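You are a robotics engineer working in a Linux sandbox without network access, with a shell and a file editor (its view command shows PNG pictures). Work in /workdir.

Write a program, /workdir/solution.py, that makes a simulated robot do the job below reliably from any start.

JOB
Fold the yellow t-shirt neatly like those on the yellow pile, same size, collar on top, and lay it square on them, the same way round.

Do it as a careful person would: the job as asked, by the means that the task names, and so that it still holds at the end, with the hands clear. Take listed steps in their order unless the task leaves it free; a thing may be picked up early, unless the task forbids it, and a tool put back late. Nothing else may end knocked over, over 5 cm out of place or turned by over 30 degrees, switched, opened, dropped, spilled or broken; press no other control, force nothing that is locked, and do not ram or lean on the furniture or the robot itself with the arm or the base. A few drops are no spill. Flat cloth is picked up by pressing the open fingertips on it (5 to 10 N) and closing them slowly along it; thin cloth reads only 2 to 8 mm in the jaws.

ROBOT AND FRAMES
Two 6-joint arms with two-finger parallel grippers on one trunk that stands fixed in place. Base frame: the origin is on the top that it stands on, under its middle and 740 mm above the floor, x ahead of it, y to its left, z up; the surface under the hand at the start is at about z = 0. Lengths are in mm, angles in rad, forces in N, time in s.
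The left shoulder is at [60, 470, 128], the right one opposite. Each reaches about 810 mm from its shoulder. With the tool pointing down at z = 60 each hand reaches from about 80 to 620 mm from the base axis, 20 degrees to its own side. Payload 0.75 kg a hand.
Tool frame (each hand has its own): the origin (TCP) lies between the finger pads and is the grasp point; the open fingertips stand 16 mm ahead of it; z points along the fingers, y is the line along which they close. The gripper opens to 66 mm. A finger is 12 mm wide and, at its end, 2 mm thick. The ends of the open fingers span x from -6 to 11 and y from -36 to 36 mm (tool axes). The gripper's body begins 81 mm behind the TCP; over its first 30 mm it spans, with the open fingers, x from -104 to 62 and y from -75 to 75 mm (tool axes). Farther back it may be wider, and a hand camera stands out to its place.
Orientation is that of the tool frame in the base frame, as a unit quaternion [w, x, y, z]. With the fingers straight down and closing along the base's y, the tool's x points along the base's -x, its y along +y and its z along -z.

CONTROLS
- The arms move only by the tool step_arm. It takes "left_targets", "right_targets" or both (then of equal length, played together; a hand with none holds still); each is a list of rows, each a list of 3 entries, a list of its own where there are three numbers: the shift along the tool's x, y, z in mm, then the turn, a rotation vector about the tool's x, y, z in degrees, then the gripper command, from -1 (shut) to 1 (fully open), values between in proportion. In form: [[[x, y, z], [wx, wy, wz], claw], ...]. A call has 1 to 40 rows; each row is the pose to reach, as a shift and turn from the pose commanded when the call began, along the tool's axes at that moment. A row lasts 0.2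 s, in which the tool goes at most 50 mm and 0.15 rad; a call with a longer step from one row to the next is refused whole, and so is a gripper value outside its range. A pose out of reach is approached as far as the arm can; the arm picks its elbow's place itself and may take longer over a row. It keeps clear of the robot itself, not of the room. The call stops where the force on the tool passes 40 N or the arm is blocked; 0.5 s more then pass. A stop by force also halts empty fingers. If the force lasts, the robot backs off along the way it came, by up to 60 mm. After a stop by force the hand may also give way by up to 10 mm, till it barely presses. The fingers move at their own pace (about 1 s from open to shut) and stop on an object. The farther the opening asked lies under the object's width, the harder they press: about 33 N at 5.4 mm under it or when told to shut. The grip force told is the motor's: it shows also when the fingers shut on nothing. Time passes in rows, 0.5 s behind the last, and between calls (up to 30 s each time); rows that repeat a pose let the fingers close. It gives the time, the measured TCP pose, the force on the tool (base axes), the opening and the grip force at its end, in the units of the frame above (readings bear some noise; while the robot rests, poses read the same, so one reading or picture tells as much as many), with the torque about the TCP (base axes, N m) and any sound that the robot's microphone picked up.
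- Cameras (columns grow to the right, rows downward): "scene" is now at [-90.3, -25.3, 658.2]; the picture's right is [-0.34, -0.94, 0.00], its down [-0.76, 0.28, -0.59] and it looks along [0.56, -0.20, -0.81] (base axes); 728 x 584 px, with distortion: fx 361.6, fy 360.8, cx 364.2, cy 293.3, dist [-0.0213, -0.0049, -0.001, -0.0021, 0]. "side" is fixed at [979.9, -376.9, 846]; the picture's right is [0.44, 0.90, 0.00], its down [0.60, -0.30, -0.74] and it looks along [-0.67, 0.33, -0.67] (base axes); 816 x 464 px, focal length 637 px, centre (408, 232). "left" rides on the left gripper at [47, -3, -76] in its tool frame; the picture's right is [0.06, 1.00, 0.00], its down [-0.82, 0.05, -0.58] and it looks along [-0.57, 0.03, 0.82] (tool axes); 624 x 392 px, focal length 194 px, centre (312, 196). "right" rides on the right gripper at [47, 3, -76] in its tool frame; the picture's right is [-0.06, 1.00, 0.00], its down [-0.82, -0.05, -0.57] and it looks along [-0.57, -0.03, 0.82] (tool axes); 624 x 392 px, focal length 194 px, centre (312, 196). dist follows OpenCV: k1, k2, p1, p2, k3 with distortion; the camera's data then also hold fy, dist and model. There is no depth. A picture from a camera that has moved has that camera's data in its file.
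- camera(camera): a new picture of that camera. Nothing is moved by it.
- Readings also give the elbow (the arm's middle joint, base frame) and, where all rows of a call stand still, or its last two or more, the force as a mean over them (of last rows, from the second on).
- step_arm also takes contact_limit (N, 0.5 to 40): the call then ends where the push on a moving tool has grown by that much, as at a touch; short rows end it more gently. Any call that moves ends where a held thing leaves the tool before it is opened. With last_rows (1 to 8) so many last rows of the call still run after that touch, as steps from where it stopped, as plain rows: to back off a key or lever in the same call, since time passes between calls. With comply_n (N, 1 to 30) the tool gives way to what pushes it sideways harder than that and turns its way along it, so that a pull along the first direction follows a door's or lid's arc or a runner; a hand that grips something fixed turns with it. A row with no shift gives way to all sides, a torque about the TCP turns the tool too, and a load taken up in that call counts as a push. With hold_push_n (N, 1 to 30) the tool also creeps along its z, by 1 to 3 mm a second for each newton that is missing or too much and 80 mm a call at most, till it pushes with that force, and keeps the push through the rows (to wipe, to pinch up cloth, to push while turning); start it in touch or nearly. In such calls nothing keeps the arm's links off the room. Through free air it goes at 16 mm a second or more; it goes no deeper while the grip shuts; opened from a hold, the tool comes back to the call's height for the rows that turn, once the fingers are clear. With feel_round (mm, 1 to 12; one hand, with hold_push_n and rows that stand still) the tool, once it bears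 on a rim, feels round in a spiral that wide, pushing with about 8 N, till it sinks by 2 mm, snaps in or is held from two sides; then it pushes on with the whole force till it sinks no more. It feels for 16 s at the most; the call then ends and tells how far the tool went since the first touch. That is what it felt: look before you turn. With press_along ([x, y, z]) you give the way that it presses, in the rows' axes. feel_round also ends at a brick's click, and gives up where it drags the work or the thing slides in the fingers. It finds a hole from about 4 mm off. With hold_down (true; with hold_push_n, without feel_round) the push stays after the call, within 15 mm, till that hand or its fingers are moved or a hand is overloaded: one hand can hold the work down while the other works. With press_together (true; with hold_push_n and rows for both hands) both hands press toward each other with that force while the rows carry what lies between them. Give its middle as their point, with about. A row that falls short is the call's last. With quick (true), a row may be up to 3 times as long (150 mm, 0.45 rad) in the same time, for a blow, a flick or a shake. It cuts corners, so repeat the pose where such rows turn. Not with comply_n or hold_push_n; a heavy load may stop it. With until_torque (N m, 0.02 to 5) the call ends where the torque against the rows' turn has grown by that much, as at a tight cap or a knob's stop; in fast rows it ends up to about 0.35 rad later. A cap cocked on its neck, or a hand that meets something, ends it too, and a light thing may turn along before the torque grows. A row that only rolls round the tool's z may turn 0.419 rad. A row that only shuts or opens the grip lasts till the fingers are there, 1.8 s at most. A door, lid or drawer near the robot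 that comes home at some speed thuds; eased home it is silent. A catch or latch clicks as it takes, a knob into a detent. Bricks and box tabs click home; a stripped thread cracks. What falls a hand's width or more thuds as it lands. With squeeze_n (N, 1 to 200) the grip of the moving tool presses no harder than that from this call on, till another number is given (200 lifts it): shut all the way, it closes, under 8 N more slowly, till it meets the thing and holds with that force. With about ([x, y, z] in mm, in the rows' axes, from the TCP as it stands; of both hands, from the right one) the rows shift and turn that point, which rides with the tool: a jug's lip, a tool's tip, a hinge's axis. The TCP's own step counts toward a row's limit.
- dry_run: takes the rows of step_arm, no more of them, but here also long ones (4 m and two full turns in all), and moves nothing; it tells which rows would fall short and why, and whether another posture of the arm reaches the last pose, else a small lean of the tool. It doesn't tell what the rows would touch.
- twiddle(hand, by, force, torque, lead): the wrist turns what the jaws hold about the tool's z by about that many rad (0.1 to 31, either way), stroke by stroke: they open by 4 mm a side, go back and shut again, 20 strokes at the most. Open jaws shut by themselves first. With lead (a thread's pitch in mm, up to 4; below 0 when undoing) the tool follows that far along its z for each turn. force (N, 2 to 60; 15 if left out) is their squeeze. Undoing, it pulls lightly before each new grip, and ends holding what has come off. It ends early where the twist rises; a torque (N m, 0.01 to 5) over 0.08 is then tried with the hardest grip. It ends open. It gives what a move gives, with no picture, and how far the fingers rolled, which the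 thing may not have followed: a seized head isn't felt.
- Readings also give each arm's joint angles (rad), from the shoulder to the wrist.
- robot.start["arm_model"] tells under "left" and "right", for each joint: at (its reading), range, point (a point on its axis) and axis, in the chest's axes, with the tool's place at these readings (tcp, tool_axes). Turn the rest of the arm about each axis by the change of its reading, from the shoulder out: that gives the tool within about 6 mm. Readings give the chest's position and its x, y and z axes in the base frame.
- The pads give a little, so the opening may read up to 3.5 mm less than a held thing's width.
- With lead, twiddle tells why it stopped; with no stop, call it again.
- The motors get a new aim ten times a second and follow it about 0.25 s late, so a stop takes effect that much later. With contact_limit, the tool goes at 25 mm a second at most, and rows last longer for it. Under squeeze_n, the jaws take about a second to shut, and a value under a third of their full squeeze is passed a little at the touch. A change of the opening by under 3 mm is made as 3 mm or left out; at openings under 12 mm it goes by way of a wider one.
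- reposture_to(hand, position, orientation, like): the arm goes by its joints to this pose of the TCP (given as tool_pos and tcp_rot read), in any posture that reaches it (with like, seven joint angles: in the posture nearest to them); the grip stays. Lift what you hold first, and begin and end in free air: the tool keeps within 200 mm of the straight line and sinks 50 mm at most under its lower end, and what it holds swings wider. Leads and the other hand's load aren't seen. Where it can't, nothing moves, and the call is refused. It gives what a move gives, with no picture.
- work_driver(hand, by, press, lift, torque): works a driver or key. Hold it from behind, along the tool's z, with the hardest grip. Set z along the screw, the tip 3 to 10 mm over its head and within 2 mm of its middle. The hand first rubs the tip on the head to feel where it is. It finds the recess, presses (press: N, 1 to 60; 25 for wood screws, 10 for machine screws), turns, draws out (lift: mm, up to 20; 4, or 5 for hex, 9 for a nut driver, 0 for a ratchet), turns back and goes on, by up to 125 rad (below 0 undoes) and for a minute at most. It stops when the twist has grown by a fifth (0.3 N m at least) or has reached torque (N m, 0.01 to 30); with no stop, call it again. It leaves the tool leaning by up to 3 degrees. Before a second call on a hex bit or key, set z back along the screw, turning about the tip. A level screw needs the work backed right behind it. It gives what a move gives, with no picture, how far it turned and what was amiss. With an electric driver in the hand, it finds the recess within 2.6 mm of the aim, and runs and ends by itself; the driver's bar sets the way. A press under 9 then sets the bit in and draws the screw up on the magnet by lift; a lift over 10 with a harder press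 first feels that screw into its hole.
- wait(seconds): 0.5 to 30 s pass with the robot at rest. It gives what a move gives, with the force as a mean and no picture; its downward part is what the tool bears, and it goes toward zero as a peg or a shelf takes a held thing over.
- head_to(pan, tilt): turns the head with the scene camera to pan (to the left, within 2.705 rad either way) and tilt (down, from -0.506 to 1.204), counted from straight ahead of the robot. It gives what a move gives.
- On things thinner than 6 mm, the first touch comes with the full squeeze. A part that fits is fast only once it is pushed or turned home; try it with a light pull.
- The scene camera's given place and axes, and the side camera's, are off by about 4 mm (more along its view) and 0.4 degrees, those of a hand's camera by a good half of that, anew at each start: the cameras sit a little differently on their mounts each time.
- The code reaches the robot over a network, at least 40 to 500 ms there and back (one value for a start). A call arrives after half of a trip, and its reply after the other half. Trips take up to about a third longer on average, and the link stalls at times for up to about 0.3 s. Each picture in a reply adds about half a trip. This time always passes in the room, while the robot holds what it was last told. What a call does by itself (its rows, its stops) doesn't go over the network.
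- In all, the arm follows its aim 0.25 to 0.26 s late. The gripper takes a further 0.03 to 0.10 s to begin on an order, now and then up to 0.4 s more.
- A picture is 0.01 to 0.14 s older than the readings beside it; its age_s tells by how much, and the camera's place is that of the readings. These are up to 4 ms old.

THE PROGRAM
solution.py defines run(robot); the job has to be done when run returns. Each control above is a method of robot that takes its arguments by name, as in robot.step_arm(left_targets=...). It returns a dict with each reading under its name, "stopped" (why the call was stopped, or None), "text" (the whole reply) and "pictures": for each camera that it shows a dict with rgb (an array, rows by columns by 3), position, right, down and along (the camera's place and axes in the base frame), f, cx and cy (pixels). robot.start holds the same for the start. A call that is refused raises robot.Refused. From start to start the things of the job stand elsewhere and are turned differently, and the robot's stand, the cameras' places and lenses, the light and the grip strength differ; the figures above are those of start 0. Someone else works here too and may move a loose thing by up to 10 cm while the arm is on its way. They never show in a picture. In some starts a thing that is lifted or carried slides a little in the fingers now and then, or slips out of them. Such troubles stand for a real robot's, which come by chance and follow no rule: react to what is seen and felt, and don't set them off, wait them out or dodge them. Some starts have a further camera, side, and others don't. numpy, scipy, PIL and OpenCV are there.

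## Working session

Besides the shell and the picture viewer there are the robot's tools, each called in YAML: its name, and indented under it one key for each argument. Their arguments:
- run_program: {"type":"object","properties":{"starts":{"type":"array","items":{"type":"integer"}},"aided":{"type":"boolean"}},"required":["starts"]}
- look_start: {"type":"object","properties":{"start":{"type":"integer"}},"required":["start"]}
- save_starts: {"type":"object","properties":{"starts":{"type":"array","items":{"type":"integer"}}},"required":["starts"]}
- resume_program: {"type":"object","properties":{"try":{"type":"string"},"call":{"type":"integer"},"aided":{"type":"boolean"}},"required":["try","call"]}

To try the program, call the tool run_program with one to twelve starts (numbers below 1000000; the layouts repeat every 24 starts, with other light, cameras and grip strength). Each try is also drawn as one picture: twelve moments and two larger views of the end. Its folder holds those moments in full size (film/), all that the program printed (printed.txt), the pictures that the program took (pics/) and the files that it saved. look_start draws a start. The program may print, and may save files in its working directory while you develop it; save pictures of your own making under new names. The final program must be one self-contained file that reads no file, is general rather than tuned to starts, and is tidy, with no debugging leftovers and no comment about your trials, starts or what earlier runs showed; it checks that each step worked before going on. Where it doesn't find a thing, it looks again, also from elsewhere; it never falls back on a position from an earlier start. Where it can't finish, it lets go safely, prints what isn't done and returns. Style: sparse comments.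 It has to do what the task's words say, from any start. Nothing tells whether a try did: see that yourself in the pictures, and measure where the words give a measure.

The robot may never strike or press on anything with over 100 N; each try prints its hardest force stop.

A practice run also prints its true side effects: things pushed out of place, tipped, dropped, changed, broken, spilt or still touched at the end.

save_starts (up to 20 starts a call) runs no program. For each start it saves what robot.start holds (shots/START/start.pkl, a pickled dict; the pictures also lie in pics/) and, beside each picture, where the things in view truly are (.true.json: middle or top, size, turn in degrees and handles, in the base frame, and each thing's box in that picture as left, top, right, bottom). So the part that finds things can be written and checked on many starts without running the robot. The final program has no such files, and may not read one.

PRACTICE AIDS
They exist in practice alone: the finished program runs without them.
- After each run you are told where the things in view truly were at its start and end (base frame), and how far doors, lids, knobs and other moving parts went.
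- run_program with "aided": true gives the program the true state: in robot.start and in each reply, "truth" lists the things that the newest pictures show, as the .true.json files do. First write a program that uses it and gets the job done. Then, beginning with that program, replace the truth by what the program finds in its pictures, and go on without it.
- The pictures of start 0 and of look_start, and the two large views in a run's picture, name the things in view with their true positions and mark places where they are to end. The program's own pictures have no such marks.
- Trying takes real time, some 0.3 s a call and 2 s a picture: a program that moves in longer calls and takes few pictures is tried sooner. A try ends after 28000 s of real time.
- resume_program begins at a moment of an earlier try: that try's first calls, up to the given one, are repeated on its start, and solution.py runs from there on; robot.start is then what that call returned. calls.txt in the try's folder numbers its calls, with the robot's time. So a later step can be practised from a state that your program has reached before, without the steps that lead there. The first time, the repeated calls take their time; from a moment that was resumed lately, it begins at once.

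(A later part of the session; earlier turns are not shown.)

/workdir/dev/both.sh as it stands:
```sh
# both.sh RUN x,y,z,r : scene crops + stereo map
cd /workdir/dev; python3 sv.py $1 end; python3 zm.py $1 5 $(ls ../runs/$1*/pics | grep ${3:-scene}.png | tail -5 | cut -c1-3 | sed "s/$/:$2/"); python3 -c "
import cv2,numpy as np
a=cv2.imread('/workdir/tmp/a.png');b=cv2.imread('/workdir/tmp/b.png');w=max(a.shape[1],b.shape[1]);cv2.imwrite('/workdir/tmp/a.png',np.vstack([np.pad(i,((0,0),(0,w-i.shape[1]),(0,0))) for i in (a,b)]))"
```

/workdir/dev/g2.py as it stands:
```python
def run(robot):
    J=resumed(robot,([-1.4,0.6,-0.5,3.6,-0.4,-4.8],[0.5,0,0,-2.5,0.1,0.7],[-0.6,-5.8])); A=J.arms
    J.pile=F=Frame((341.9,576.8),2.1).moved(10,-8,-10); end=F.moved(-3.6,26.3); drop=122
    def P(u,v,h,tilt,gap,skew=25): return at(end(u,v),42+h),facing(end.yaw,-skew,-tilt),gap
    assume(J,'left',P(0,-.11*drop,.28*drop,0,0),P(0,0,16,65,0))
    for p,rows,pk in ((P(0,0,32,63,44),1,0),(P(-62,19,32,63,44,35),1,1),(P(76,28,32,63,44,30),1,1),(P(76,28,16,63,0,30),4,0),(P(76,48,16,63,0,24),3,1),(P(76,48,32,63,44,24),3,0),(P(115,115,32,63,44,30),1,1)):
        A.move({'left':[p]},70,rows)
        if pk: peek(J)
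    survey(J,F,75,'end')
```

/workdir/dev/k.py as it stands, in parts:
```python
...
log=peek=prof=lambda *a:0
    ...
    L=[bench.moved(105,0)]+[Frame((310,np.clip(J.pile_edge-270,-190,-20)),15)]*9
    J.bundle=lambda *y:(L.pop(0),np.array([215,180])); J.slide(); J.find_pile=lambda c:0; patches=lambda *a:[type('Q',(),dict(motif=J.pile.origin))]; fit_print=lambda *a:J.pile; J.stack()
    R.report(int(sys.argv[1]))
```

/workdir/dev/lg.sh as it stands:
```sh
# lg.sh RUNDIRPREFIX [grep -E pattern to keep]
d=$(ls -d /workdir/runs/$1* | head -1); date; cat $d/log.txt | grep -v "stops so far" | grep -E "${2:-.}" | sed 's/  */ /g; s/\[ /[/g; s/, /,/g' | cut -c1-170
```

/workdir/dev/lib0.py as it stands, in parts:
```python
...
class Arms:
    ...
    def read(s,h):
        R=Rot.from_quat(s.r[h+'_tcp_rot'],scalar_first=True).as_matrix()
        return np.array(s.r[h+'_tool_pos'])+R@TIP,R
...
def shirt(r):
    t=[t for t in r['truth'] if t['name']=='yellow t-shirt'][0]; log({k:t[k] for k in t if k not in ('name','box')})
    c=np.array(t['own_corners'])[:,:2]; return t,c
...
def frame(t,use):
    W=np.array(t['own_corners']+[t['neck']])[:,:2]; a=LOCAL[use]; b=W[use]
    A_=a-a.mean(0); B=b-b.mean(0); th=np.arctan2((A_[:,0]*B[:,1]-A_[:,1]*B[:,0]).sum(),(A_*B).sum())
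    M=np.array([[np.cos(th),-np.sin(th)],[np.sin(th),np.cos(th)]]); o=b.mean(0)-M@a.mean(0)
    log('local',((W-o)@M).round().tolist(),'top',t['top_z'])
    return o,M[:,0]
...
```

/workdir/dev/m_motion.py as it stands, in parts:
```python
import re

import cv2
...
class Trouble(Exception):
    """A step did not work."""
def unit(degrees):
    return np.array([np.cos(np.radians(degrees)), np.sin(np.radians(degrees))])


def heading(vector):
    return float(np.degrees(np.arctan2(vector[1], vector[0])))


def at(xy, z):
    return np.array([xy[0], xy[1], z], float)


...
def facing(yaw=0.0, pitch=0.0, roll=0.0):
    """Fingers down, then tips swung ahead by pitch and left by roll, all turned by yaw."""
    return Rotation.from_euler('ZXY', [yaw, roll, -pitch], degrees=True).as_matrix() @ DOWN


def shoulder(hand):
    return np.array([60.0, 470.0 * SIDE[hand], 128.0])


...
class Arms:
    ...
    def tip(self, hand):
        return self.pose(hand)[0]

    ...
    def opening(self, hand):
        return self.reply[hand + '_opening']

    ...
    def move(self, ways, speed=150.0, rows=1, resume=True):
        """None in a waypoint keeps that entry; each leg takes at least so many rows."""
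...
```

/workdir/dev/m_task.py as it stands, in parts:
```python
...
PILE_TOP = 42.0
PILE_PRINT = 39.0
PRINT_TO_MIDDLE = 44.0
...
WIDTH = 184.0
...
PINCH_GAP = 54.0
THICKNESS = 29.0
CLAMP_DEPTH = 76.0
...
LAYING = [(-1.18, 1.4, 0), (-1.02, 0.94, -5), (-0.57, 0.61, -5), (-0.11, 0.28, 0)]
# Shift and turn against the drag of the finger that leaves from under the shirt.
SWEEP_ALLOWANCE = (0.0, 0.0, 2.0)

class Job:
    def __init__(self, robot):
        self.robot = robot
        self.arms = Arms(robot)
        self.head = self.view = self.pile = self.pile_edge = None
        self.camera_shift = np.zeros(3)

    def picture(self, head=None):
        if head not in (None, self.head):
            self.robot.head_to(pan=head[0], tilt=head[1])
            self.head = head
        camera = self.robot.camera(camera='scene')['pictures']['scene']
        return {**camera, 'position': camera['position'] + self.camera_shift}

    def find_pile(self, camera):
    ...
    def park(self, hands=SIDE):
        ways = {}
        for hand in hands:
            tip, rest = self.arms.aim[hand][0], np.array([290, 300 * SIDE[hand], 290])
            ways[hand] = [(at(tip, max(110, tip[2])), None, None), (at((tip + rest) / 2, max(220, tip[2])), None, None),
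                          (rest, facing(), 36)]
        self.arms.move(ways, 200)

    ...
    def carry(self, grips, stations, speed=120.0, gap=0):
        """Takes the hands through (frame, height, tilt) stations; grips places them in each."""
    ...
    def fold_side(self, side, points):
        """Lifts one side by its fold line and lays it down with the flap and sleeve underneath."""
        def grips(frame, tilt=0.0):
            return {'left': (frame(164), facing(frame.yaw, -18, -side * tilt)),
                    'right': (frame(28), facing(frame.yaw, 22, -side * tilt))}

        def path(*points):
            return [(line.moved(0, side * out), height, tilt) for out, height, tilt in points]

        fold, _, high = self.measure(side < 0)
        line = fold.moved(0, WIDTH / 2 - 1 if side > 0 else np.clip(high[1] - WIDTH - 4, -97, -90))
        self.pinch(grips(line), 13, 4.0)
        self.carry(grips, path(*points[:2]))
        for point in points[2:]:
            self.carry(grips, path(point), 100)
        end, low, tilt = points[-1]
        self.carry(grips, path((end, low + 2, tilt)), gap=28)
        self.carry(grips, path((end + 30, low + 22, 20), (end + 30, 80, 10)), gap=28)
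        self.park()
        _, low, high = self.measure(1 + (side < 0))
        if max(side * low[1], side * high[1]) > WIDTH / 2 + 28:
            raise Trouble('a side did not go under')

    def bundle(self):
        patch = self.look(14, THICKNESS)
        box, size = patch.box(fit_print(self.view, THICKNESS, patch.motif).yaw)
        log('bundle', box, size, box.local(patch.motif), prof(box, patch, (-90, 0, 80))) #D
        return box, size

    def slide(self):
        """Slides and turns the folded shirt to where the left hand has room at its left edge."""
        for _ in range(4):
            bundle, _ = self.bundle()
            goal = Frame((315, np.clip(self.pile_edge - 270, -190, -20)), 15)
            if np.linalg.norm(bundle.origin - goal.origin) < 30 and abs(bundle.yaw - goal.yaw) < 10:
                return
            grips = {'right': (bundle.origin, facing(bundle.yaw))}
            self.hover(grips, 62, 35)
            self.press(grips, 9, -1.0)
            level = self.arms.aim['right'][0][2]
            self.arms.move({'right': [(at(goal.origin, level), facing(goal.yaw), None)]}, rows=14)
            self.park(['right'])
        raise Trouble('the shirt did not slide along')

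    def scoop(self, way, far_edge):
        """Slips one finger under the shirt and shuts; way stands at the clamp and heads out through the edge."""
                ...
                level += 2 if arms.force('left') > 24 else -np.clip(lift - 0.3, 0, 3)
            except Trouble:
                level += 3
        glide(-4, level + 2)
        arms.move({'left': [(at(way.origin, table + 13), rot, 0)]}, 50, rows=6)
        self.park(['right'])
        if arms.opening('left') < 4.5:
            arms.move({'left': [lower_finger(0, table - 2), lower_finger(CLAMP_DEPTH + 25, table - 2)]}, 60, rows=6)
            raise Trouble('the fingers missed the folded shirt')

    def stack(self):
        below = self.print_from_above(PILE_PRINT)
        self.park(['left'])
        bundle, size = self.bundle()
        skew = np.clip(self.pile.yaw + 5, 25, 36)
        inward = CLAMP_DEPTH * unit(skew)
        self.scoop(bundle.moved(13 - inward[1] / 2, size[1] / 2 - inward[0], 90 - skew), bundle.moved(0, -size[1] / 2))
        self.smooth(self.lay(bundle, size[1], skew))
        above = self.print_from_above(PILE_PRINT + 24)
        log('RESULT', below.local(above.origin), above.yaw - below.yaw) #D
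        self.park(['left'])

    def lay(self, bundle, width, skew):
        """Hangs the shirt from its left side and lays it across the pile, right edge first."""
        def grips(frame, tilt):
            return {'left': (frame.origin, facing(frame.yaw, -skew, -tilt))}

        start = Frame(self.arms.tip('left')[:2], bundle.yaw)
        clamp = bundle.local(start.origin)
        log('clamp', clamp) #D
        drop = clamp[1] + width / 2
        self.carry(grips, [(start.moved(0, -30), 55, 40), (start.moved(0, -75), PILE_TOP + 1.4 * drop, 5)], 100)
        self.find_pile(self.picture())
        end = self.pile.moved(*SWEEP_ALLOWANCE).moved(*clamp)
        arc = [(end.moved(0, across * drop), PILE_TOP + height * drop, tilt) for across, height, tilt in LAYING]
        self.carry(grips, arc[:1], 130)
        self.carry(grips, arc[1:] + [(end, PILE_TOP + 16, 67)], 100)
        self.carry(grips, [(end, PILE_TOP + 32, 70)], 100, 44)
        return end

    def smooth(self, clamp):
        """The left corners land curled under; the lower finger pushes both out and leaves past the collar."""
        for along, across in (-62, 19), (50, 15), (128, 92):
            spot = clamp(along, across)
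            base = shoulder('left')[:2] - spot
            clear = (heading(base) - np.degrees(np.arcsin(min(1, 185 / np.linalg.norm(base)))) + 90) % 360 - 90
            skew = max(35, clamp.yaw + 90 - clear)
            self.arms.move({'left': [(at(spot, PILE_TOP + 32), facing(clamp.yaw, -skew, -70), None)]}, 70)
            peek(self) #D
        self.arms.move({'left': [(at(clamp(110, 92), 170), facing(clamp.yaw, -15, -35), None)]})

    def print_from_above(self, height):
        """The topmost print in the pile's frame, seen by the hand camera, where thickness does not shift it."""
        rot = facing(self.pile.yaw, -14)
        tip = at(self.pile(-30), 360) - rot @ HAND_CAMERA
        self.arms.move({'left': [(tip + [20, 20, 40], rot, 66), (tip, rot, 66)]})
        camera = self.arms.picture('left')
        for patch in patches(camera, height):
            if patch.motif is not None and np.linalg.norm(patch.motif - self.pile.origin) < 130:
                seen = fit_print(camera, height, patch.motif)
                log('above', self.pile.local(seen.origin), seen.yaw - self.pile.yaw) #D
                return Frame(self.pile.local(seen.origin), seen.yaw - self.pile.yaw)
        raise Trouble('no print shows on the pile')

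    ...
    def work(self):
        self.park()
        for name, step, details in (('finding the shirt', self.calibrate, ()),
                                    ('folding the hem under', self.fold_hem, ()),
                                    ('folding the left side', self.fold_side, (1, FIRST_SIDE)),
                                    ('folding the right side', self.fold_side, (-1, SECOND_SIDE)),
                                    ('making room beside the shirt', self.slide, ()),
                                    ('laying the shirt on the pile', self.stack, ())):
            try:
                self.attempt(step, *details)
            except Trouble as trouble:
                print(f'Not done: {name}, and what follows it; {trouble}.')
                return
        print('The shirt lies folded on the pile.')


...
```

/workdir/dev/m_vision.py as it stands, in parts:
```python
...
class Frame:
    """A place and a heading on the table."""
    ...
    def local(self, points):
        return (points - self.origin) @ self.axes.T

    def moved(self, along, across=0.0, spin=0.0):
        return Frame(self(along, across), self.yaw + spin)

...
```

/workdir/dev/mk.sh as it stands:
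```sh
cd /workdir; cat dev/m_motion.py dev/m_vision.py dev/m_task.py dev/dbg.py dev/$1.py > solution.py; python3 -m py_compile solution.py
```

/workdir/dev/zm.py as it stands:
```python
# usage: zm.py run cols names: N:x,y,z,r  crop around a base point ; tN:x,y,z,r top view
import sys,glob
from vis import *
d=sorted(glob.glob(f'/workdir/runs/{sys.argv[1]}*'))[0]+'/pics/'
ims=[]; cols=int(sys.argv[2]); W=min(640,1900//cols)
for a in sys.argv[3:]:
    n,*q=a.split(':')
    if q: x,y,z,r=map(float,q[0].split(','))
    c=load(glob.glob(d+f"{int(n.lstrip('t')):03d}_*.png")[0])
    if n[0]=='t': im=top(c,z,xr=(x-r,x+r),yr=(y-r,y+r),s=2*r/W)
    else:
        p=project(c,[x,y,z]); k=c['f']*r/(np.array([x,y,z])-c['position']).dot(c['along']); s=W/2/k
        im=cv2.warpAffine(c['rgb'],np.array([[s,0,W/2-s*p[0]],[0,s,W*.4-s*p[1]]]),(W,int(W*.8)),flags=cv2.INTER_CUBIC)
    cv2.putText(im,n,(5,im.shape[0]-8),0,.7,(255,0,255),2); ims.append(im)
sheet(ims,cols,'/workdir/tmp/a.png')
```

View /workdir/tmp/a.png

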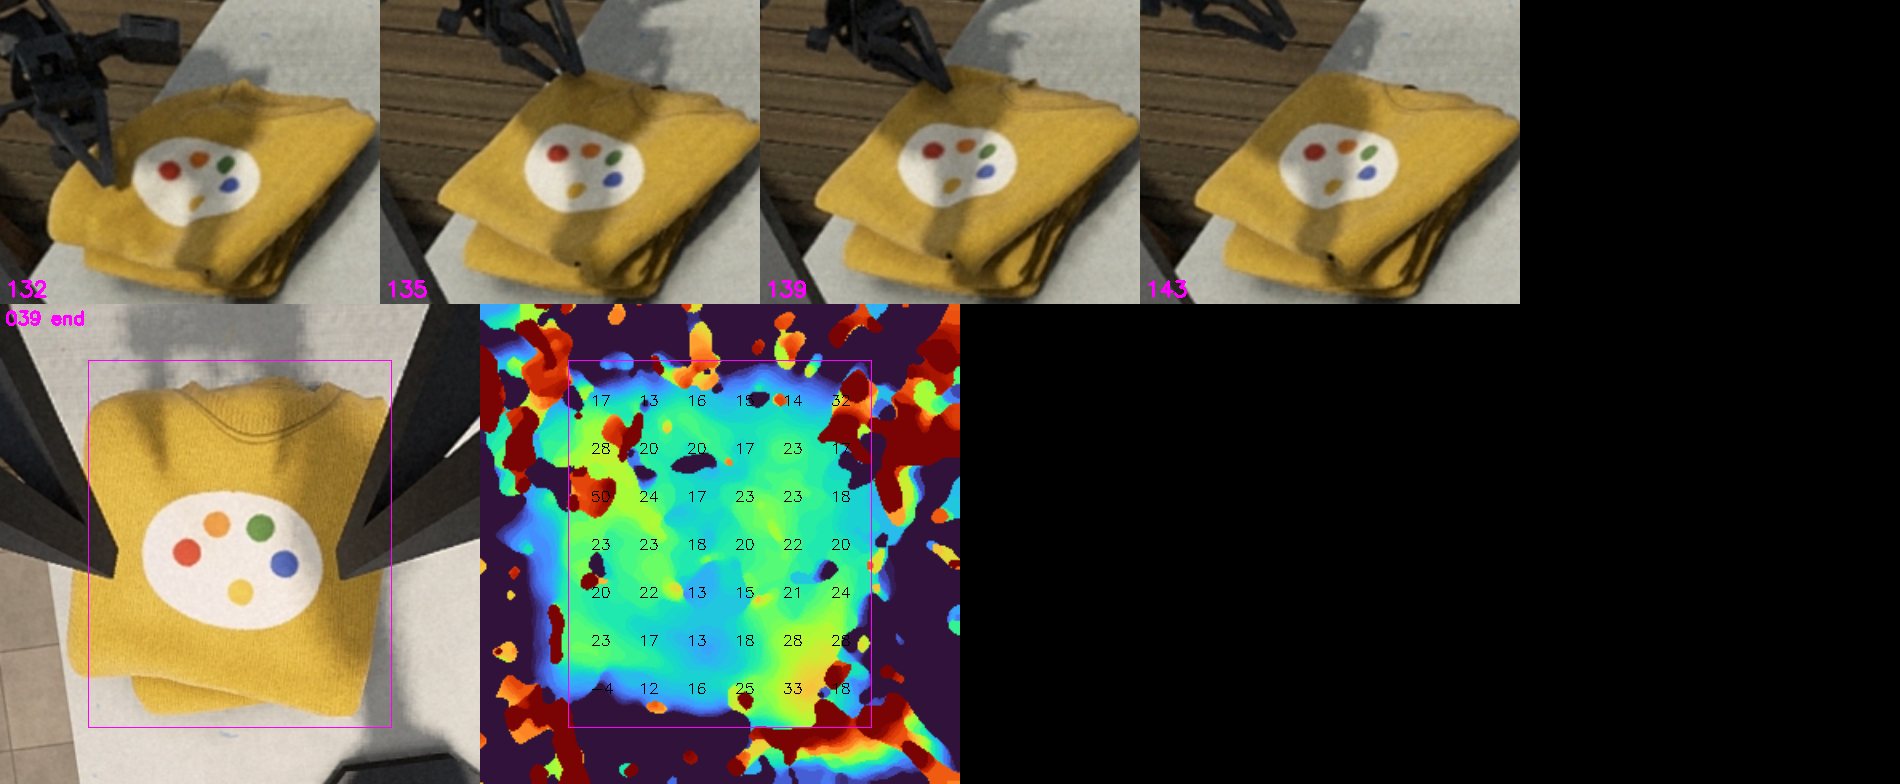

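```bash
cd /workdir/dev && python3 - <<'E'
s=open('g2.py').read()
a=s.index("for p,rows,pk in"); b=s.index("\n",a)
s=s[:a]+"for p,rows,pk in ((P(0,0,31,63,44),1,0),(P(0,26,31,63,44),1,1),(P(68,30,31,63,44,25),1,1),(P(68,30,16,63,0,25),4,0),(P(68,50,16,63,0,19),3,1),(P(68,50,31,63,44,19),3,0),(P(100,115,31,63,44,25),1,1)):"+s[b:]
open('g2.py','w').write(s)
E
bash mk.sh g2
```

```text
(no output)
```

resume_program:
  try: "035_start9"
  call: 102
  aided: true

```text
start 9: the program ran to its end; ended at 207 s after 23 calls; force stops 0; side effects: none; picture: runs/040_start9/film.png
truly, at the start (base frame, mm): yellow t-shirt middle [371.0, 128.0, 2.0], its own corners (two of the hem, then the upper outer ends) [[178.0, 337.0, 2.0], [111.0, 11.0, 2.0], [433.0, -142.0, 3.0], [534.0, 352.0, 3.0]], the middle of its top edge [570.0, 87.0, 2.0], 100% lying open; folded yellow t-shirt middle [344.0, 579.0, 31.0], turned -88.0 degrees; wooden chest middle [274.0, -255.0, 39.0], turned -90.0 degrees; folded yellow t-shirt middle [355.0, 572.0, 10.0], turned -91.0 degrees; wooden foot middle [189.0, -310.0, 17.0], turned -90.0 degrees; wooden pelvis middle [275.0, -360.0, 27.0], turned -90.0 degrees; wooden foot middle [189.0, -370.0, 17.0], turned -90.0 degrees
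truly, at the end (base frame, mm): yellow t-shirt middle [348.0, 573.0, 54.0], its own corners (two of the hem, then the upper outer ends) [[427.0, 595.0, 43.0], [416.0, 526.0, 43.0], [393.0, 599.0, 56.0], [352.0, 559.0, 43.0]], the middle of its top edge [462.0, 545.0, 38.0], 29% lying open; folded yellow t-shirt middle [344.0, 579.0, 31.0], turned -88.0 degrees; folded yellow t-shirt middle [355.0, 572.0, 10.0], turned -91.0 degrees; wooden chest middle [274.0, -255.0, 39.0], turned -90.0 degrees; wooden pelvis middle [275.0, -360.0, 27.0], turned -90.0 degrees; wooden foot middle [189.0, -310.0, 17.0], turned -90.0 degrees; wooden foot middle [189.0, -370.0, 17.0], turned -90.0 degrees; figure plinth middle [245.0, -490.0, 15.0], turned -90.0 degrees; leaflet middle [538.0, -530.0, 133.0], turned -90.0 degrees; wooden thigh middle [304.0, -615.0, 51.0], turned -90.0 degrees; wooden head middle [244.0, -615.0, 32.0], turned -90.0 degrees; wooden upper arm middle [177.0, -620.0, 13.0], turned -90.0 degrees
```

```bash
cd /workdir/dev && bash lg.sh 040_start9 "^(run|peek| +T)"; bash both.sh 040 344,579,70,170
```

```text
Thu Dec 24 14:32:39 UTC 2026
run t187.8 w123 | l [352 596 73] e[-2 2 -2] F[12 10 -5] op 44.1 0 
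 T [[413,599,43],[414,524,44],[384,592,67],[350,555,43],[452,545,43],[341,566,100]] 57.0
run t188.9 w140 | l [356 621 73] e[-2 0 2] F[-6 -6 0] op 44.1 0 
peek [-24.3 3. ] -7.0
run t191.5 w172 | l [424 616 73] e[-2 1 -2] F[-12 -8 1] op 44.1 0 
 T [[423,592,43],[415,524,44],[390,591,63],[350,555,43],[459,536,42],[345,567,86]] 55.0
peek [-21.7 1.4] -9.0
run t193.7 w212 | l [424 616 58] e[-2 0 0] F[-15 -9 3] op 5.4 11 
 T [[425,590,43],[415,524,44],[390,590,62],[350,555,43],[461,533,41],[346,566,84]] 54.0
run t195.0 w237 | l [426 636 58] e[-3 1 -1] F[-14 -13 3] op 4.9 22 
 T [[426,595,43],[416,525,43],[392,600,54],[352,558,43],[463,548,39],[348,574,83]] 55.0
peek [-19.9 10.7] -4.6
run t197.0 w269 | l [426 636 73] e[-4 2 -2] F[17 14 -4] op 44.3 0 
 T [[427,595,43],[416,526,43],[393,599,56],[352,559,43],[462,545,38],[347,573,83]] 54.0
run t198.9 w282 | l [467 696 73] e[-4 2 -1] F[7 6 -5] op 44.3 0 
peek [-20.9 7.3] -5.9
```

View /workdir/tmp/a.png

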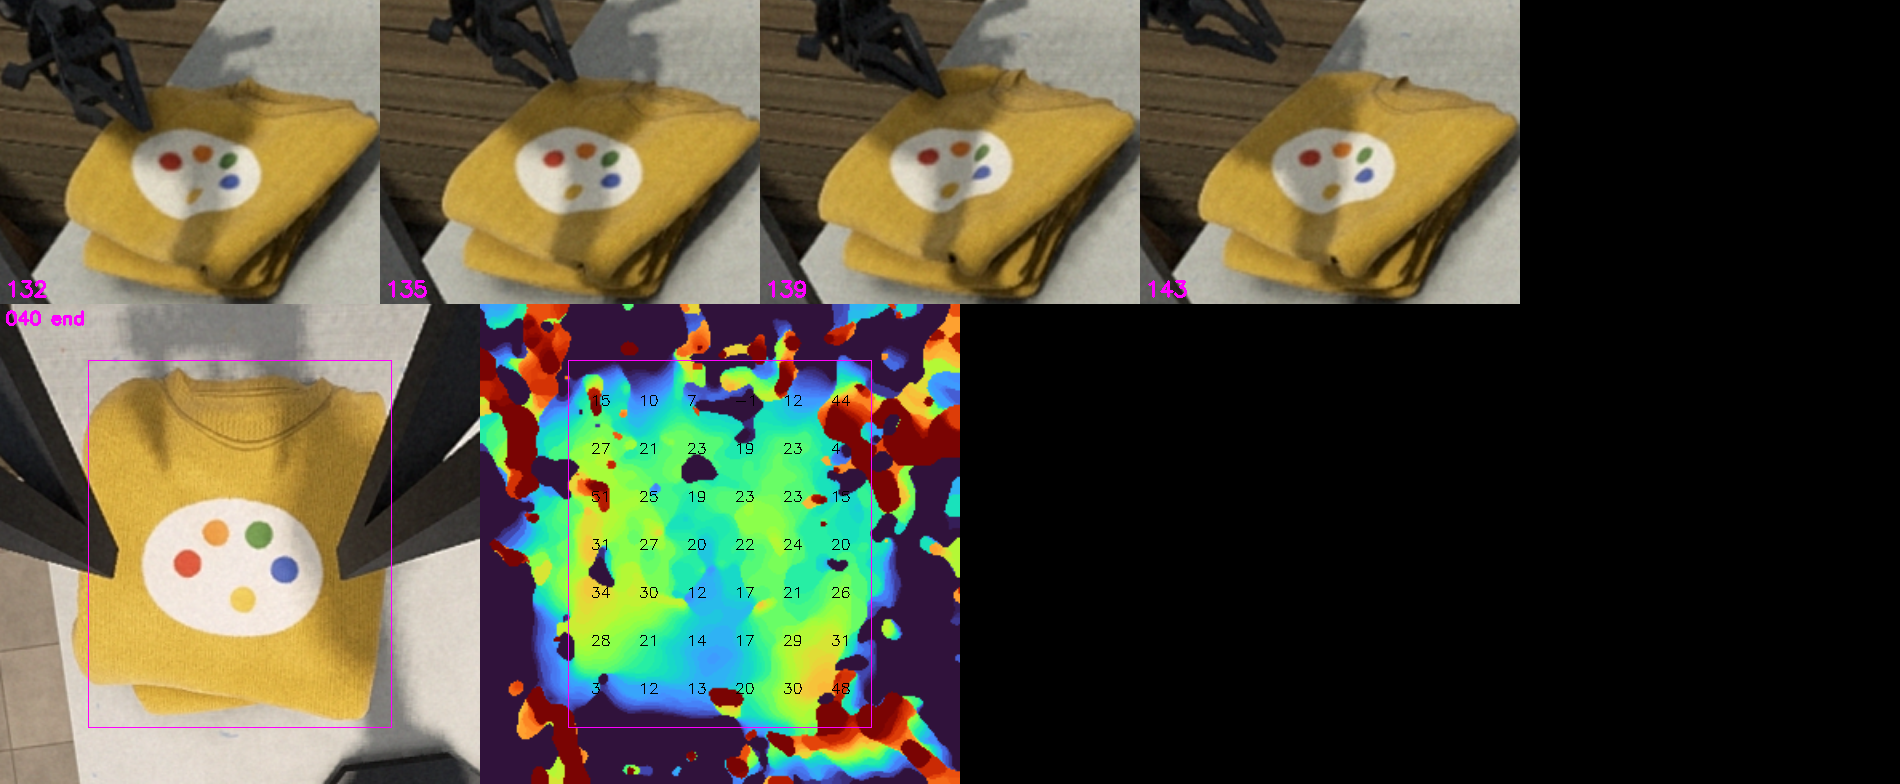

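```bash
cd /workdir/dev && python3 - <<'E'
s=open('m_task.py').read()
def rep(a,b):
    global s
    assert s.count(a)==1,(s.count(a),a)
    s=s.replace(a,b)
rep("SWEEP_ALLOWANCE = (0.0, 0.0, 2.0)","SWEEP_ALLOWANCE = (-13.0, -4.0, 6.0)")
rep("# Shift and turn against the drag of the finger that leaves from under the shirt.\n",
'''# The hand's way out from under the laid shirt: along, across, height, least skew, opening.
SWEEP = [(0, 0, 31, 25, 44), (-62, 19, 31, 35, 44), (70, 28, 31, 30, 44), (70, 28, 16, 30, 0), (70, 48, 16, 24, 0),
         (70, 48, 31, 24, 44), (112, 120, 31, 30, 44)]
# Shift and turn against the drag of that sweep.
''')
rep("np.clip(high[1] - WIDTH - 4, -97, -90)","np.clip(high[1] - WIDTH - 6, -98, -92)")
a=s.index("    def stack(self):"); b=s.index("    def print_from_above")
s=s[:a]+'''    def stack(self):
        below = self.print_from_above(PILE_PRINT)
        self.park(['left'])
        bundle, size, motif = self.bundle()
        self.print_goal = below.moved(PRINT_TO_MIDDLE).moved(*bundle.local(motif))
        skew = np.clip(self.pile.yaw + 5, 25, 36)
        inward = CLAMP_DEPTH * unit(skew)
        table = self.scoop(bundle.moved(13 - inward[1] / 2, size[1] / 2 - inward[0], 90 - skew),
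                           bundle.moved(0, -size[1] / 2))
        top = PILE_TOP + np.clip(table, -3, 15)
        self.smooth(self.lay(bundle, size[1], skew, top), top)

    def lay(self, bundle, width, skew, top):
        """Hangs the shirt from its left side and lays it across the pile, right edge first."""
        def grips(frame, tilt):
            return {'left': (frame.origin, facing(frame.yaw, -skew, -tilt))}

        start = Frame(self.arms.tip('left')[:2], bundle.yaw)
        clamp = bundle.local(start.origin)
        log('clamp', clamp) #D
        drop = clamp[1] + width / 2
        self.carry(grips, [(start.moved(0, -30), 55, 40), (start.moved(0, -75), top + 1.4 * drop, 5)], 100)
        self.find_pile(self.picture())
        end = self.pile.moved(*SWEEP_ALLOWANCE).moved(*clamp)
        arc = [(end.moved(0, across * drop), top + height * drop, tilt) for across, height, tilt in LAYING]
        self.carry(grips, arc[:1], 130)
        self.carry(grips, arc[1:] + [(end, top + 16, 65)], 100)
        return end

    def smooth(self, clamp, top):
        """Pushes out the left corners, which land curled under, draws the far one taut and leaves past it."""
        for along, across, height, skew, gap in SWEEP:
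            spot = clamp(along, across)
            base = shoulder('left')[:2] - spot
            past_base = (heading(base) - np.degrees(np.arcsin(min(1, 185 / np.linalg.norm(base)))) + 90) % 360 - 90
            rot = facing(clamp.yaw, -max(skew, clamp.yaw + 90 - past_base), -63)
            with contextlib.suppress(Trouble):
                self.arms.move({'left': [(at(spot, top + height), rot, gap)]}, 70, rows=4)
        self.arms.move({'left': [(at(clamp(100, 110), 170), facing(clamp.yaw, -15, -35), None)]})

    def inspect(self):
        seen = self.print_from_above(PILE_PRINT + 24)
        self.park(['left'])
        shift, spin = self.print_goal.local(seen.origin), seen.yaw - self.print_goal.yaw
        log('RESULT', shift, spin) #D
        if np.abs(shift).max() + 100 * abs(np.radians(spin)) > 25:
            raise Trouble(f'it lies {np.linalg.norm(shift):.0f} mm and {abs(spin):.0f} degrees off')

'''+s[b:]
rep("        return box, size\n","        return box, size, patch.motif\n")
rep("bundle, _ = self.bundle()","bundle = self.bundle()[0]")
rep("""            raise Trouble('the fingers missed the folded shirt')
""","""            raise Trouble('the fingers missed the folded shirt')
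        return table
""")
rep("""('laying the shirt on the pile', self.stack, ())):""","""('laying the shirt on the pile', self.stack, ()),
                                    ('squaring the shirt with the pile', self.inspect, ())):""")
rep("self.head = self.view = self.pile = self.pile_edge = None","self.head = self.view = self.pile = self.pile_edge = self.print_goal = None")
rep("THICKNESS = 29.0","THICKNESS = 24.0")
open('m_task.py','w').write(s)
s=open('m_motion.py').read()
rep("import re\n","import contextlib\nimport re\n")
open('m_motion.py','w').write(s)
E
sed -i 's/np.array(\[215,180\]))/np.array([215,180]),np.zeros(2))/' k.py; python3 k.py 0 | tr '\n' ' '; bash mk.sh full
```

```text
start 0 start 1 start 2 start 3 start 4 start 5 start 6 start 7 start 8 start 9 start 10 start 11 
```

run_program:
  starts: [0,1,3,4,7,8,11,29]
  aided: true

```text
start 0: the program ran to its end; ended at 214 s after 141 calls; force stops 0; side effects: none; picture: runs/041_start0/film.png
truly, at the start (base frame, mm): yellow t-shirt middle [401.0, -83.0, 2.0], its own corners (two of the hem, then the upper outer ends) [[197.0, 116.0, 2.0], [147.0, -213.0, 2.0], [477.0, -350.0, 3.0], [552.0, 149.0, 3.0]], the middle of its top edge [602.0, -113.0, 2.0], 100% lying open; folded yellow t-shirt middle [350.0, 330.0, 31.0], turned -87.0 degrees; folded yellow t-shirt middle [363.0, 324.0, 10.0], turned -89.0 degrees; wooden chest middle [324.0, -455.0, 39.0], turned -90.0 degrees; wooden foot middle [239.0, -510.0, 17.0], turned -90.0 degrees
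truly, at the end (base frame, mm): yellow t-shirt middle [322.0, 322.0, 52.0], its own corners (two of the hem, then the upper outer ends) [[390.0, 362.0, 43.0], [412.0, 315.0, 43.0], [354.0, 361.0, 53.0], [337.0, 293.0, 43.0]], the middle of its top edge [436.0, 350.0, 43.0], 30% lying open; folded yellow t-shirt middle [350.0, 330.0, 31.0], turned -87.0 degrees; folded yellow t-shirt middle [363.0, 324.0, 10.0], turned -89.0 degrees; wooden chest middle [324.0, -455.0, 39.0], turned -90.0 degrees; wooden foot middle [239.0, -510.0, 17.0], turned -90.0 degrees; wooden pelvis middle [325.0, -560.0, 27.0], turned -90.0 degrees; wooden foot middle [239.0, -570.0, 17.0], turned -90.0 degrees
Not done: squaring the shirt with the pile, and what follows it; it lies 24 mm and 6 degrees off.

start 1: the program ran to its end; ended at 213 s after 141 calls; force stops 0; side effects: none; picture: runs/041_start1/film.png
truly, at the start (base frame, mm): yellow t-shirt middle [373.0, -88.0, 2.0], its own corners (two of the hem, then the upper outer ends) [[146.0, 84.0, 2.0], [137.0, -248.0, 2.0], [481.0, -343.0, 3.0], [494.0, 161.0, 3.0]], the middle of its top edge [576.0, -93.0, 2.0], 100% lying open; folded yellow t-shirt middle [249.0, 242.0, 31.0], turned -76.0 degrees; folded yellow t-shirt middle [263.0, 243.0, 10.0], turned -79.0 degrees; wooden chest middle [324.0, -455.0, 39.0], turned -90.0 degrees; wooden foot middle [239.0, -510.0, 17.0], turned -90.0 degrees
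truly, at the end (base frame, mm): yellow t-shirt middle [258.0, 274.0, 54.0], its own corners (two of the hem, then the upper outer ends) [[336.0, 287.0, 43.0], [344.0, 250.0, 44.0], [296.0, 312.0, 54.0], [271.0, 233.0, 43.0]], the middle of its top edge [362.0, 289.0, 24.0], 27% lying open; folded yellow t-shirt middle [249.0, 242.0, 31.0], turned -76.0 degrees; folded yellow t-shirt middle [263.0, 243.0, 10.0], turned -79.0 degrees; wooden chest middle [324.0, -455.0, 39.0], turned -90.0 degrees; wooden foot middle [239.0, -510.0, 17.0], turned -90.0 degrees; wooden pelvis middle [325.0, -560.0, 27.0], turned -90.0 degrees; wooden foot middle [239.0, -570.0, 17.0], turned -90.0 degrees
Not done: squaring the shirt with the pile, and what follows it; it lies 47 mm and 10 degrees off.

start 3: the program ran to its end; ended at 223 s after 141 calls; force stops 0; side effects: none; picture: runs/041_start3/film.png
truly, at the start (base frame, mm): yellow t-shirt middle [372.0, -66.0, 2.0], its own corners (two of the hem, then the upper outer ends) [[160.0, 125.0, 2.0], [124.0, -206.0, 2.0], [458.0, -329.0, 3.0], [514.0, 173.0, 3.0]], the middle of its top edge [574.0, -88.0, 2.0], 100% lying open; folded yellow t-shirt middle [213.0, 255.0, 31.0], turned -98.0 degrees; folded yellow t-shirt middle [222.0, 239.0, 10.0], turned -100.0 degrees; wooden chest middle [324.0, -455.0, 39.0], turned -90.0 degrees; wooden foot middle [239.0, -510.0, 17.0], turned -90.0 degrees; wooden pelvis middle [325.0, -560.0, 27.0], turned -90.0 degrees
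truly, at the end (base frame, mm): yellow t-shirt middle [187.0, 245.0, 54.0], its own corners (two of the hem, then the upper outer ends) [[249.0, 283.0, 43.0], [257.0, 216.0, 54.0], [238.0, 271.0, 52.0], [198.0, 230.0, 43.0]], the middle of its top edge [306.0, 246.0, 43.0], 30% lying open; folded yellow t-shirt middle [212.0, 255.0, 31.0], turned -97.0 degrees; folded yellow t-shirt middle [221.0, 239.0, 10.0], turned -100.0 degrees; wooden chest middle [324.0, -455.0, 39.0], turned -90.0 degrees; wooden foot middle [239.0, -510.0, 17.0], turned -90.0 degrees; wooden pelvis middle [325.0, -560.0, 27.0], turned -90.0 degrees; wooden foot middle [239.0, -570.0, 17.0], turned -90.0 degrees
Not done: squaring the shirt with the pile, and what follows it; it lies 25 mm and 9 degrees off.

start 4: the program ran to its end; ended at 193 s after 128 calls; force stops 0; side effects: none; picture: runs/041_start4/film.png
truly, at the start (base frame, mm): yellow t-shirt middle [409.0, -70.0, 2.0], its own corners (two of the hem, then the upper outer ends) [[181.0, 100.0, 2.0], [175.0, -232.0, 2.0], [519.0, -324.0, 3.0], [528.0, 180.0, 3.0]], the middle of its top edge [612.0, -74.0, 2.0], 100% lying open; folded yellow t-shirt middle [283.0, 255.0, 31.0], turned -99.0 degrees; folded yellow t-shirt middle [291.0, 241.0, 10.0], turned -102.0 degrees; wooden chest middle [324.0, -455.0, 39.0], turned -90.0 degrees; wooden foot middle [239.0, -510.0, 17.0], turned -90.0 degrees
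truly, at the end (base frame, mm): yellow t-shirt middle [262.0, 261.0, 54.0], its own corners (two of the hem, then the upper outer ends) [[333.0, 313.0, 52.0], [334.0, 222.0, 47.0], [300.0, 288.0, 46.0], [276.0, 243.0, 43.0]], the middle of its top edge [376.0, 249.0, 43.0], 29% lying open; folded yellow t-shirt middle [283.0, 255.0, 31.0], turned -99.0 degrees; folded yellow t-shirt middle [291.0, 241.0, 10.0], turned -102.0 degrees; wooden chest middle [324.0, -455.0, 39.0], turned -90.0 degrees; wooden foot middle [239.0, -510.0, 17.0], turned -90.0 degrees; wooden pelvis middle [325.0, -560.0, 27.0], turned -90.0 degrees; wooden foot middle [239.0, -570.0, 17.0], turned -90.0 degrees
The shirt lies folded on the pile.

start 7: the program ran to its end; ended at 203 s after 143 calls; force stops 0; side effects: tee is still touched; picture: runs/041_start7/film.png
truly, at the start (base frame, mm): yellow t-shirt middle [445.0, -106.0, 2.0], its own corners (two of the hem, then the upper outer ends) [[203.0, 45.0, 2.0], [225.0, -288.0, 3.0], [574.0, -350.0, 2.0], [543.0, 153.0, 4.0]], the middle of its top edge [647.0, -93.0, 2.0], 100% lying open; wooden chest middle [324.0, -455.0, 39.0], turned -90.0 degrees; wooden pelvis middle [325.0, -560.0, 27.0], turned -90.0 degrees; wooden foot middle [239.0, -510.0, 17.0], turned -90.0 degrees; folded yellow t-shirt middle [244.0, 300.0, 31.0], turned -101.0 degrees; wooden foot middle [239.0, -570.0, 17.0], turned -90.0 degrees; folded yellow t-shirt middle [246.0, 293.0, 10.0], turned -102.0 degrees; figure plinth middle [295.0, -690.0, 15.0], turned -90.0 degrees; leaflet middle [588.0, -730.0, 133.0], turned -90.0 degrees; wooden thigh middle [354.0, -815.0, 51.0], turned -90.0 degrees; wooden head middle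 [294.0, -815.0, 32.0], turned -90.0 degrees; wooden upper arm middle [227.0, -820.0, 13.0], turned -90.0 degrees; wooden shin middle [294.0, -868.0, 47.0], turned -90.0 degrees
truly, at the end (base frame, mm): yellow t-shirt middle [215.0, 279.0, 45.0], its own corners (two of the hem, then the upper outer ends) [[279.0, 313.0, 43.0], [275.0, 192.0, 2.0], [228.0, 75.0, 2.0], [205.0, 294.0, 43.0]], the middle of its top edge [336.0, 296.0, 43.0], 38% lying open; folded yellow t-shirt middle [244.0, 300.0, 31.0], turned -101.0 degrees; folded yellow t-shirt middle [246.0, 293.0, 10.0], turned -102.0 degrees; wooden chest middle [324.0, -455.0, 39.0], turned -90.0 degrees; wooden foot middle [239.0, -510.0, 17.0], turned -90.0 degrees; wooden pelvis middle [325.0, -560.0, 27.0], turned -90.0 degrees; wooden foot middle [239.0, -570.0, 17.0], turned -90.0 degrees
Not done: squaring the shirt with the pile, and what follows it; it lies 24 mm and 11 degrees off.

start 8: the program ran to its end; ended at 203 s after 141 calls; force stops 0; side effects: none; picture: runs/041_start8/film.png
truly, at the start (base frame, mm): yellow t-shirt middle [415.0, -51.0, 2.0], its own corners (two of the hem, then the upper outer ends) [[199.0, 135.0, 2.0], [170.0, -196.0, 2.0], [508.0, -312.0, 3.0], [554.0, 188.0, 3.0]], the middle of its top edge [616.0, -67.0, 2.0], 100% lying open; wooden chest middle [274.0, -405.0, 39.0], turned -90.0 degrees; folded yellow t-shirt middle [331.0, 404.0, 31.0], turned -64.0 degrees; folded yellow t-shirt middle [343.0, 399.0, 10.0], turned -67.0 degrees; wooden foot middle [189.0, -460.0, 17.0], turned -90.0 degrees; wooden pelvis middle [275.0, -510.0, 27.0], turned -90.0 degrees
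truly, at the end (base frame, mm): yellow t-shirt middle [319.0, 384.0, 53.0], its own corners (two of the hem, then the upper outer ends) [[370.0, 454.0, 43.0], [421.0, 403.0, 45.0], [334.0, 435.0, 51.0], [360.0, 368.0, 43.0]], the middle of its top edge [414.0, 454.0, 43.0], 30% lying open; folded yellow t-shirt middle [330.0, 405.0, 31.0], turned -64.0 degrees; folded yellow t-shirt middle [343.0, 399.0, 10.0], turned -66.0 degrees; wooden chest middle [274.0, -405.0, 39.0], turned -90.0 degrees; wooden foot middle [189.0, -460.0, 17.0], turned -90.0 degrees; wooden pelvis middle [275.0, -510.0, 27.0], turned -90.0 degrees; wooden foot middle [189.0, -520.0, 17.0], turned -90.0 degrees
Not done: squaring the shirt with the pile, and what follows it; it lies 23 mm and 8 degrees off.

start 11: the program ran to its end; ended at 205 s after 140 calls; force stops 0; side effects: none; picture: runs/041_start11/film.png
truly, at the start (base frame, mm): yellow t-shirt middle [379.0, 15.0, 2.0], its own corners (two of the hem, then the upper outer ends) [[139.0, 169.0, 2.0], [157.0, -163.0, 2.0], [506.0, -230.0, 3.0], [481.0, 273.0, 3.0]], the middle of its top edge [582.0, 26.0, 2.0], 100% lying open; wooden chest middle [324.0, -355.0, 39.0], turned -90.0 degrees; folded yellow t-shirt middle [326.0, 432.0, 31.0], turned -82.0 degrees; folded yellow t-shirt middle [339.0, 431.0, 10.0], turned -85.0 degrees; wooden foot middle [239.0, -410.0, 17.0], turned -90.0 degrees; wooden pelvis middle [325.0, -460.0, 27.0], turned -90.0 degrees; wooden foot middle [239.0, -470.0, 17.0], turned -90.0 degrees
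truly, at the end (base frame, mm): yellow t-shirt middle [306.0, 427.0, 53.0], its own corners (two of the hem, then the upper outer ends) [[370.0, 469.0, 43.0], [399.0, 430.0, 44.0], [323.0, 476.0, 57.0], [315.0, 412.0, 43.0]], the middle of its top edge [419.0, 466.0, 43.0], 30% lying open; folded yellow t-shirt middle [326.0, 432.0, 31.0], turned -82.0 degrees; folded yellow t-shirt middle [339.0, 431.0, 10.0], turned -85.0 degrees; wooden chest middle [324.0, -355.0, 39.0], turned -90.0 degrees; wooden foot middle [239.0, -410.0, 17.0], turned -90.0 degrees; wooden pelvis middle [325.0, -460.0, 27.0], turned -90.0 degrees; wooden foot middle [239.0, -470.0, 17.0], turned -90.0 degrees; figure plinth middle [295.0, -590.0, 15.0], turned -90.0 degrees
Not done: squaring the shirt with the pile, and what follows it; it lies 16 mm and 10 degrees off.

start 29: the program ran to its end; ended at 198 s after 137 calls; force stops 2, the hardest at 40 N; side effects: none; picture: runs/041_start29/film.png
truly, at the start (base frame, mm): yellow t-shirt middle [394.0, -66.0, 2.0], its own corners (two of the hem, then the upper outer ends) [[133.0, 50.0, 2.0], [202.0, -276.0, 2.0], [558.0, -289.0, 3.0], [453.0, 203.0, 3.0]], the middle of its top edge [593.0, -24.0, 2.0], 100% lying open; folded yellow t-shirt middle [222.0, 267.0, 31.0], turned -64.0 degrees; folded yellow t-shirt middle [235.0, 262.0, 10.0], turned -67.0 degrees; wooden chest middle [324.0, -455.0, 39.0], turned -90.0 degrees; wooden foot middle [239.0, -510.0, 17.0], turned -90.0 degrees; wooden pelvis middle [325.0, -560.0, 27.0], turned -90.0 degrees
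truly, at the end (base frame, mm): yellow t-shirt middle [183.0, 254.0, 54.0], its own corners (two of the hem, then the upper outer ends) [[226.0, 301.0, 43.0], [267.0, 285.0, 45.0], [191.0, 293.0, 58.0], [209.0, 239.0, 43.0]], the middle of its top edge [273.0, 321.0, 43.0], 27% lying open; folded yellow t-shirt middle [225.0, 241.0, 31.0], turned -61.0 degrees; folded yellow t-shirt middle [236.0, 242.0, 10.0], turned -64.0 degrees; wooden chest middle [324.0, -455.0, 39.0], turned -90.0 degrees; wooden foot middle [239.0, -510.0, 17.0], turned -90.0 degrees; wooden pelvis middle [325.0, -560.0, 27.0], turned -90.0 degrees; wooden foot middle [239.0, -570.0, 17.0], turned -90.0 degrees
Not done: squaring the shirt with the pile, and what follows it; it lies 34 mm and 10 degrees off.
```

```bash
cd /workdir/dev && for s in 0 1 3 4 7 8 11 29; do echo "== $s"; bash lg.sh 041_start$s/ "^(bundle|seen|above|RESULT|table|clamp|peek|TROUBLE)" | tail -n +2 | awk '/^bundle/{b=$0;next}{if(b&&/^table/){print b;b=""};print}' | cut -c1-150; done; python3 sv.py 041_start0 end 041_start1/ end 041_start3 end 041_start4 end 041_start7 end 041_start8 end 041_start11 end 041_start29 end
```

```text
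== 0
== 1
== 3
== 4
== 7
== 8
== 11
== 29
cat: /workdir/runs/041_start0/calls.txt/log.txt: Not a directory
cat: /workdir/runs/041_start1/calls.txt/log.txt: Not a directory
cat: /workdir/runs/041_start3/calls.txt/log.txt: Not a directory
cat: /workdir/runs/041_start4/calls.txt/log.txt: Not a directory
cat: /workdir/runs/041_start7/calls.txt/log.txt: Not a directory
cat: /workdir/runs/041_start8/calls.txt/log.txt: Not a directory
cat: /workdir/runs/041_start11/calls.txt/log.txt: Not a directory
cat: /workdir/runs/041_start29/calls.txt/log.txt: Not a directory
Traceback (most recent call last):
  File "/workdir/dev/sv.py", line 7, in <module>
    o,yaw,z0,V=pickle.load(open(glob.glob(f'/workdir/runs/{run}*/sv_{name}.pkl')[0],'rb')); F=Frame(o,yaw)
                                ~~~~~~~~~~~~~~~~~~~~~~~~~~~~~~~~~~~~~~~~~~~~~~~~^^^
IndexError: list index out of range
```

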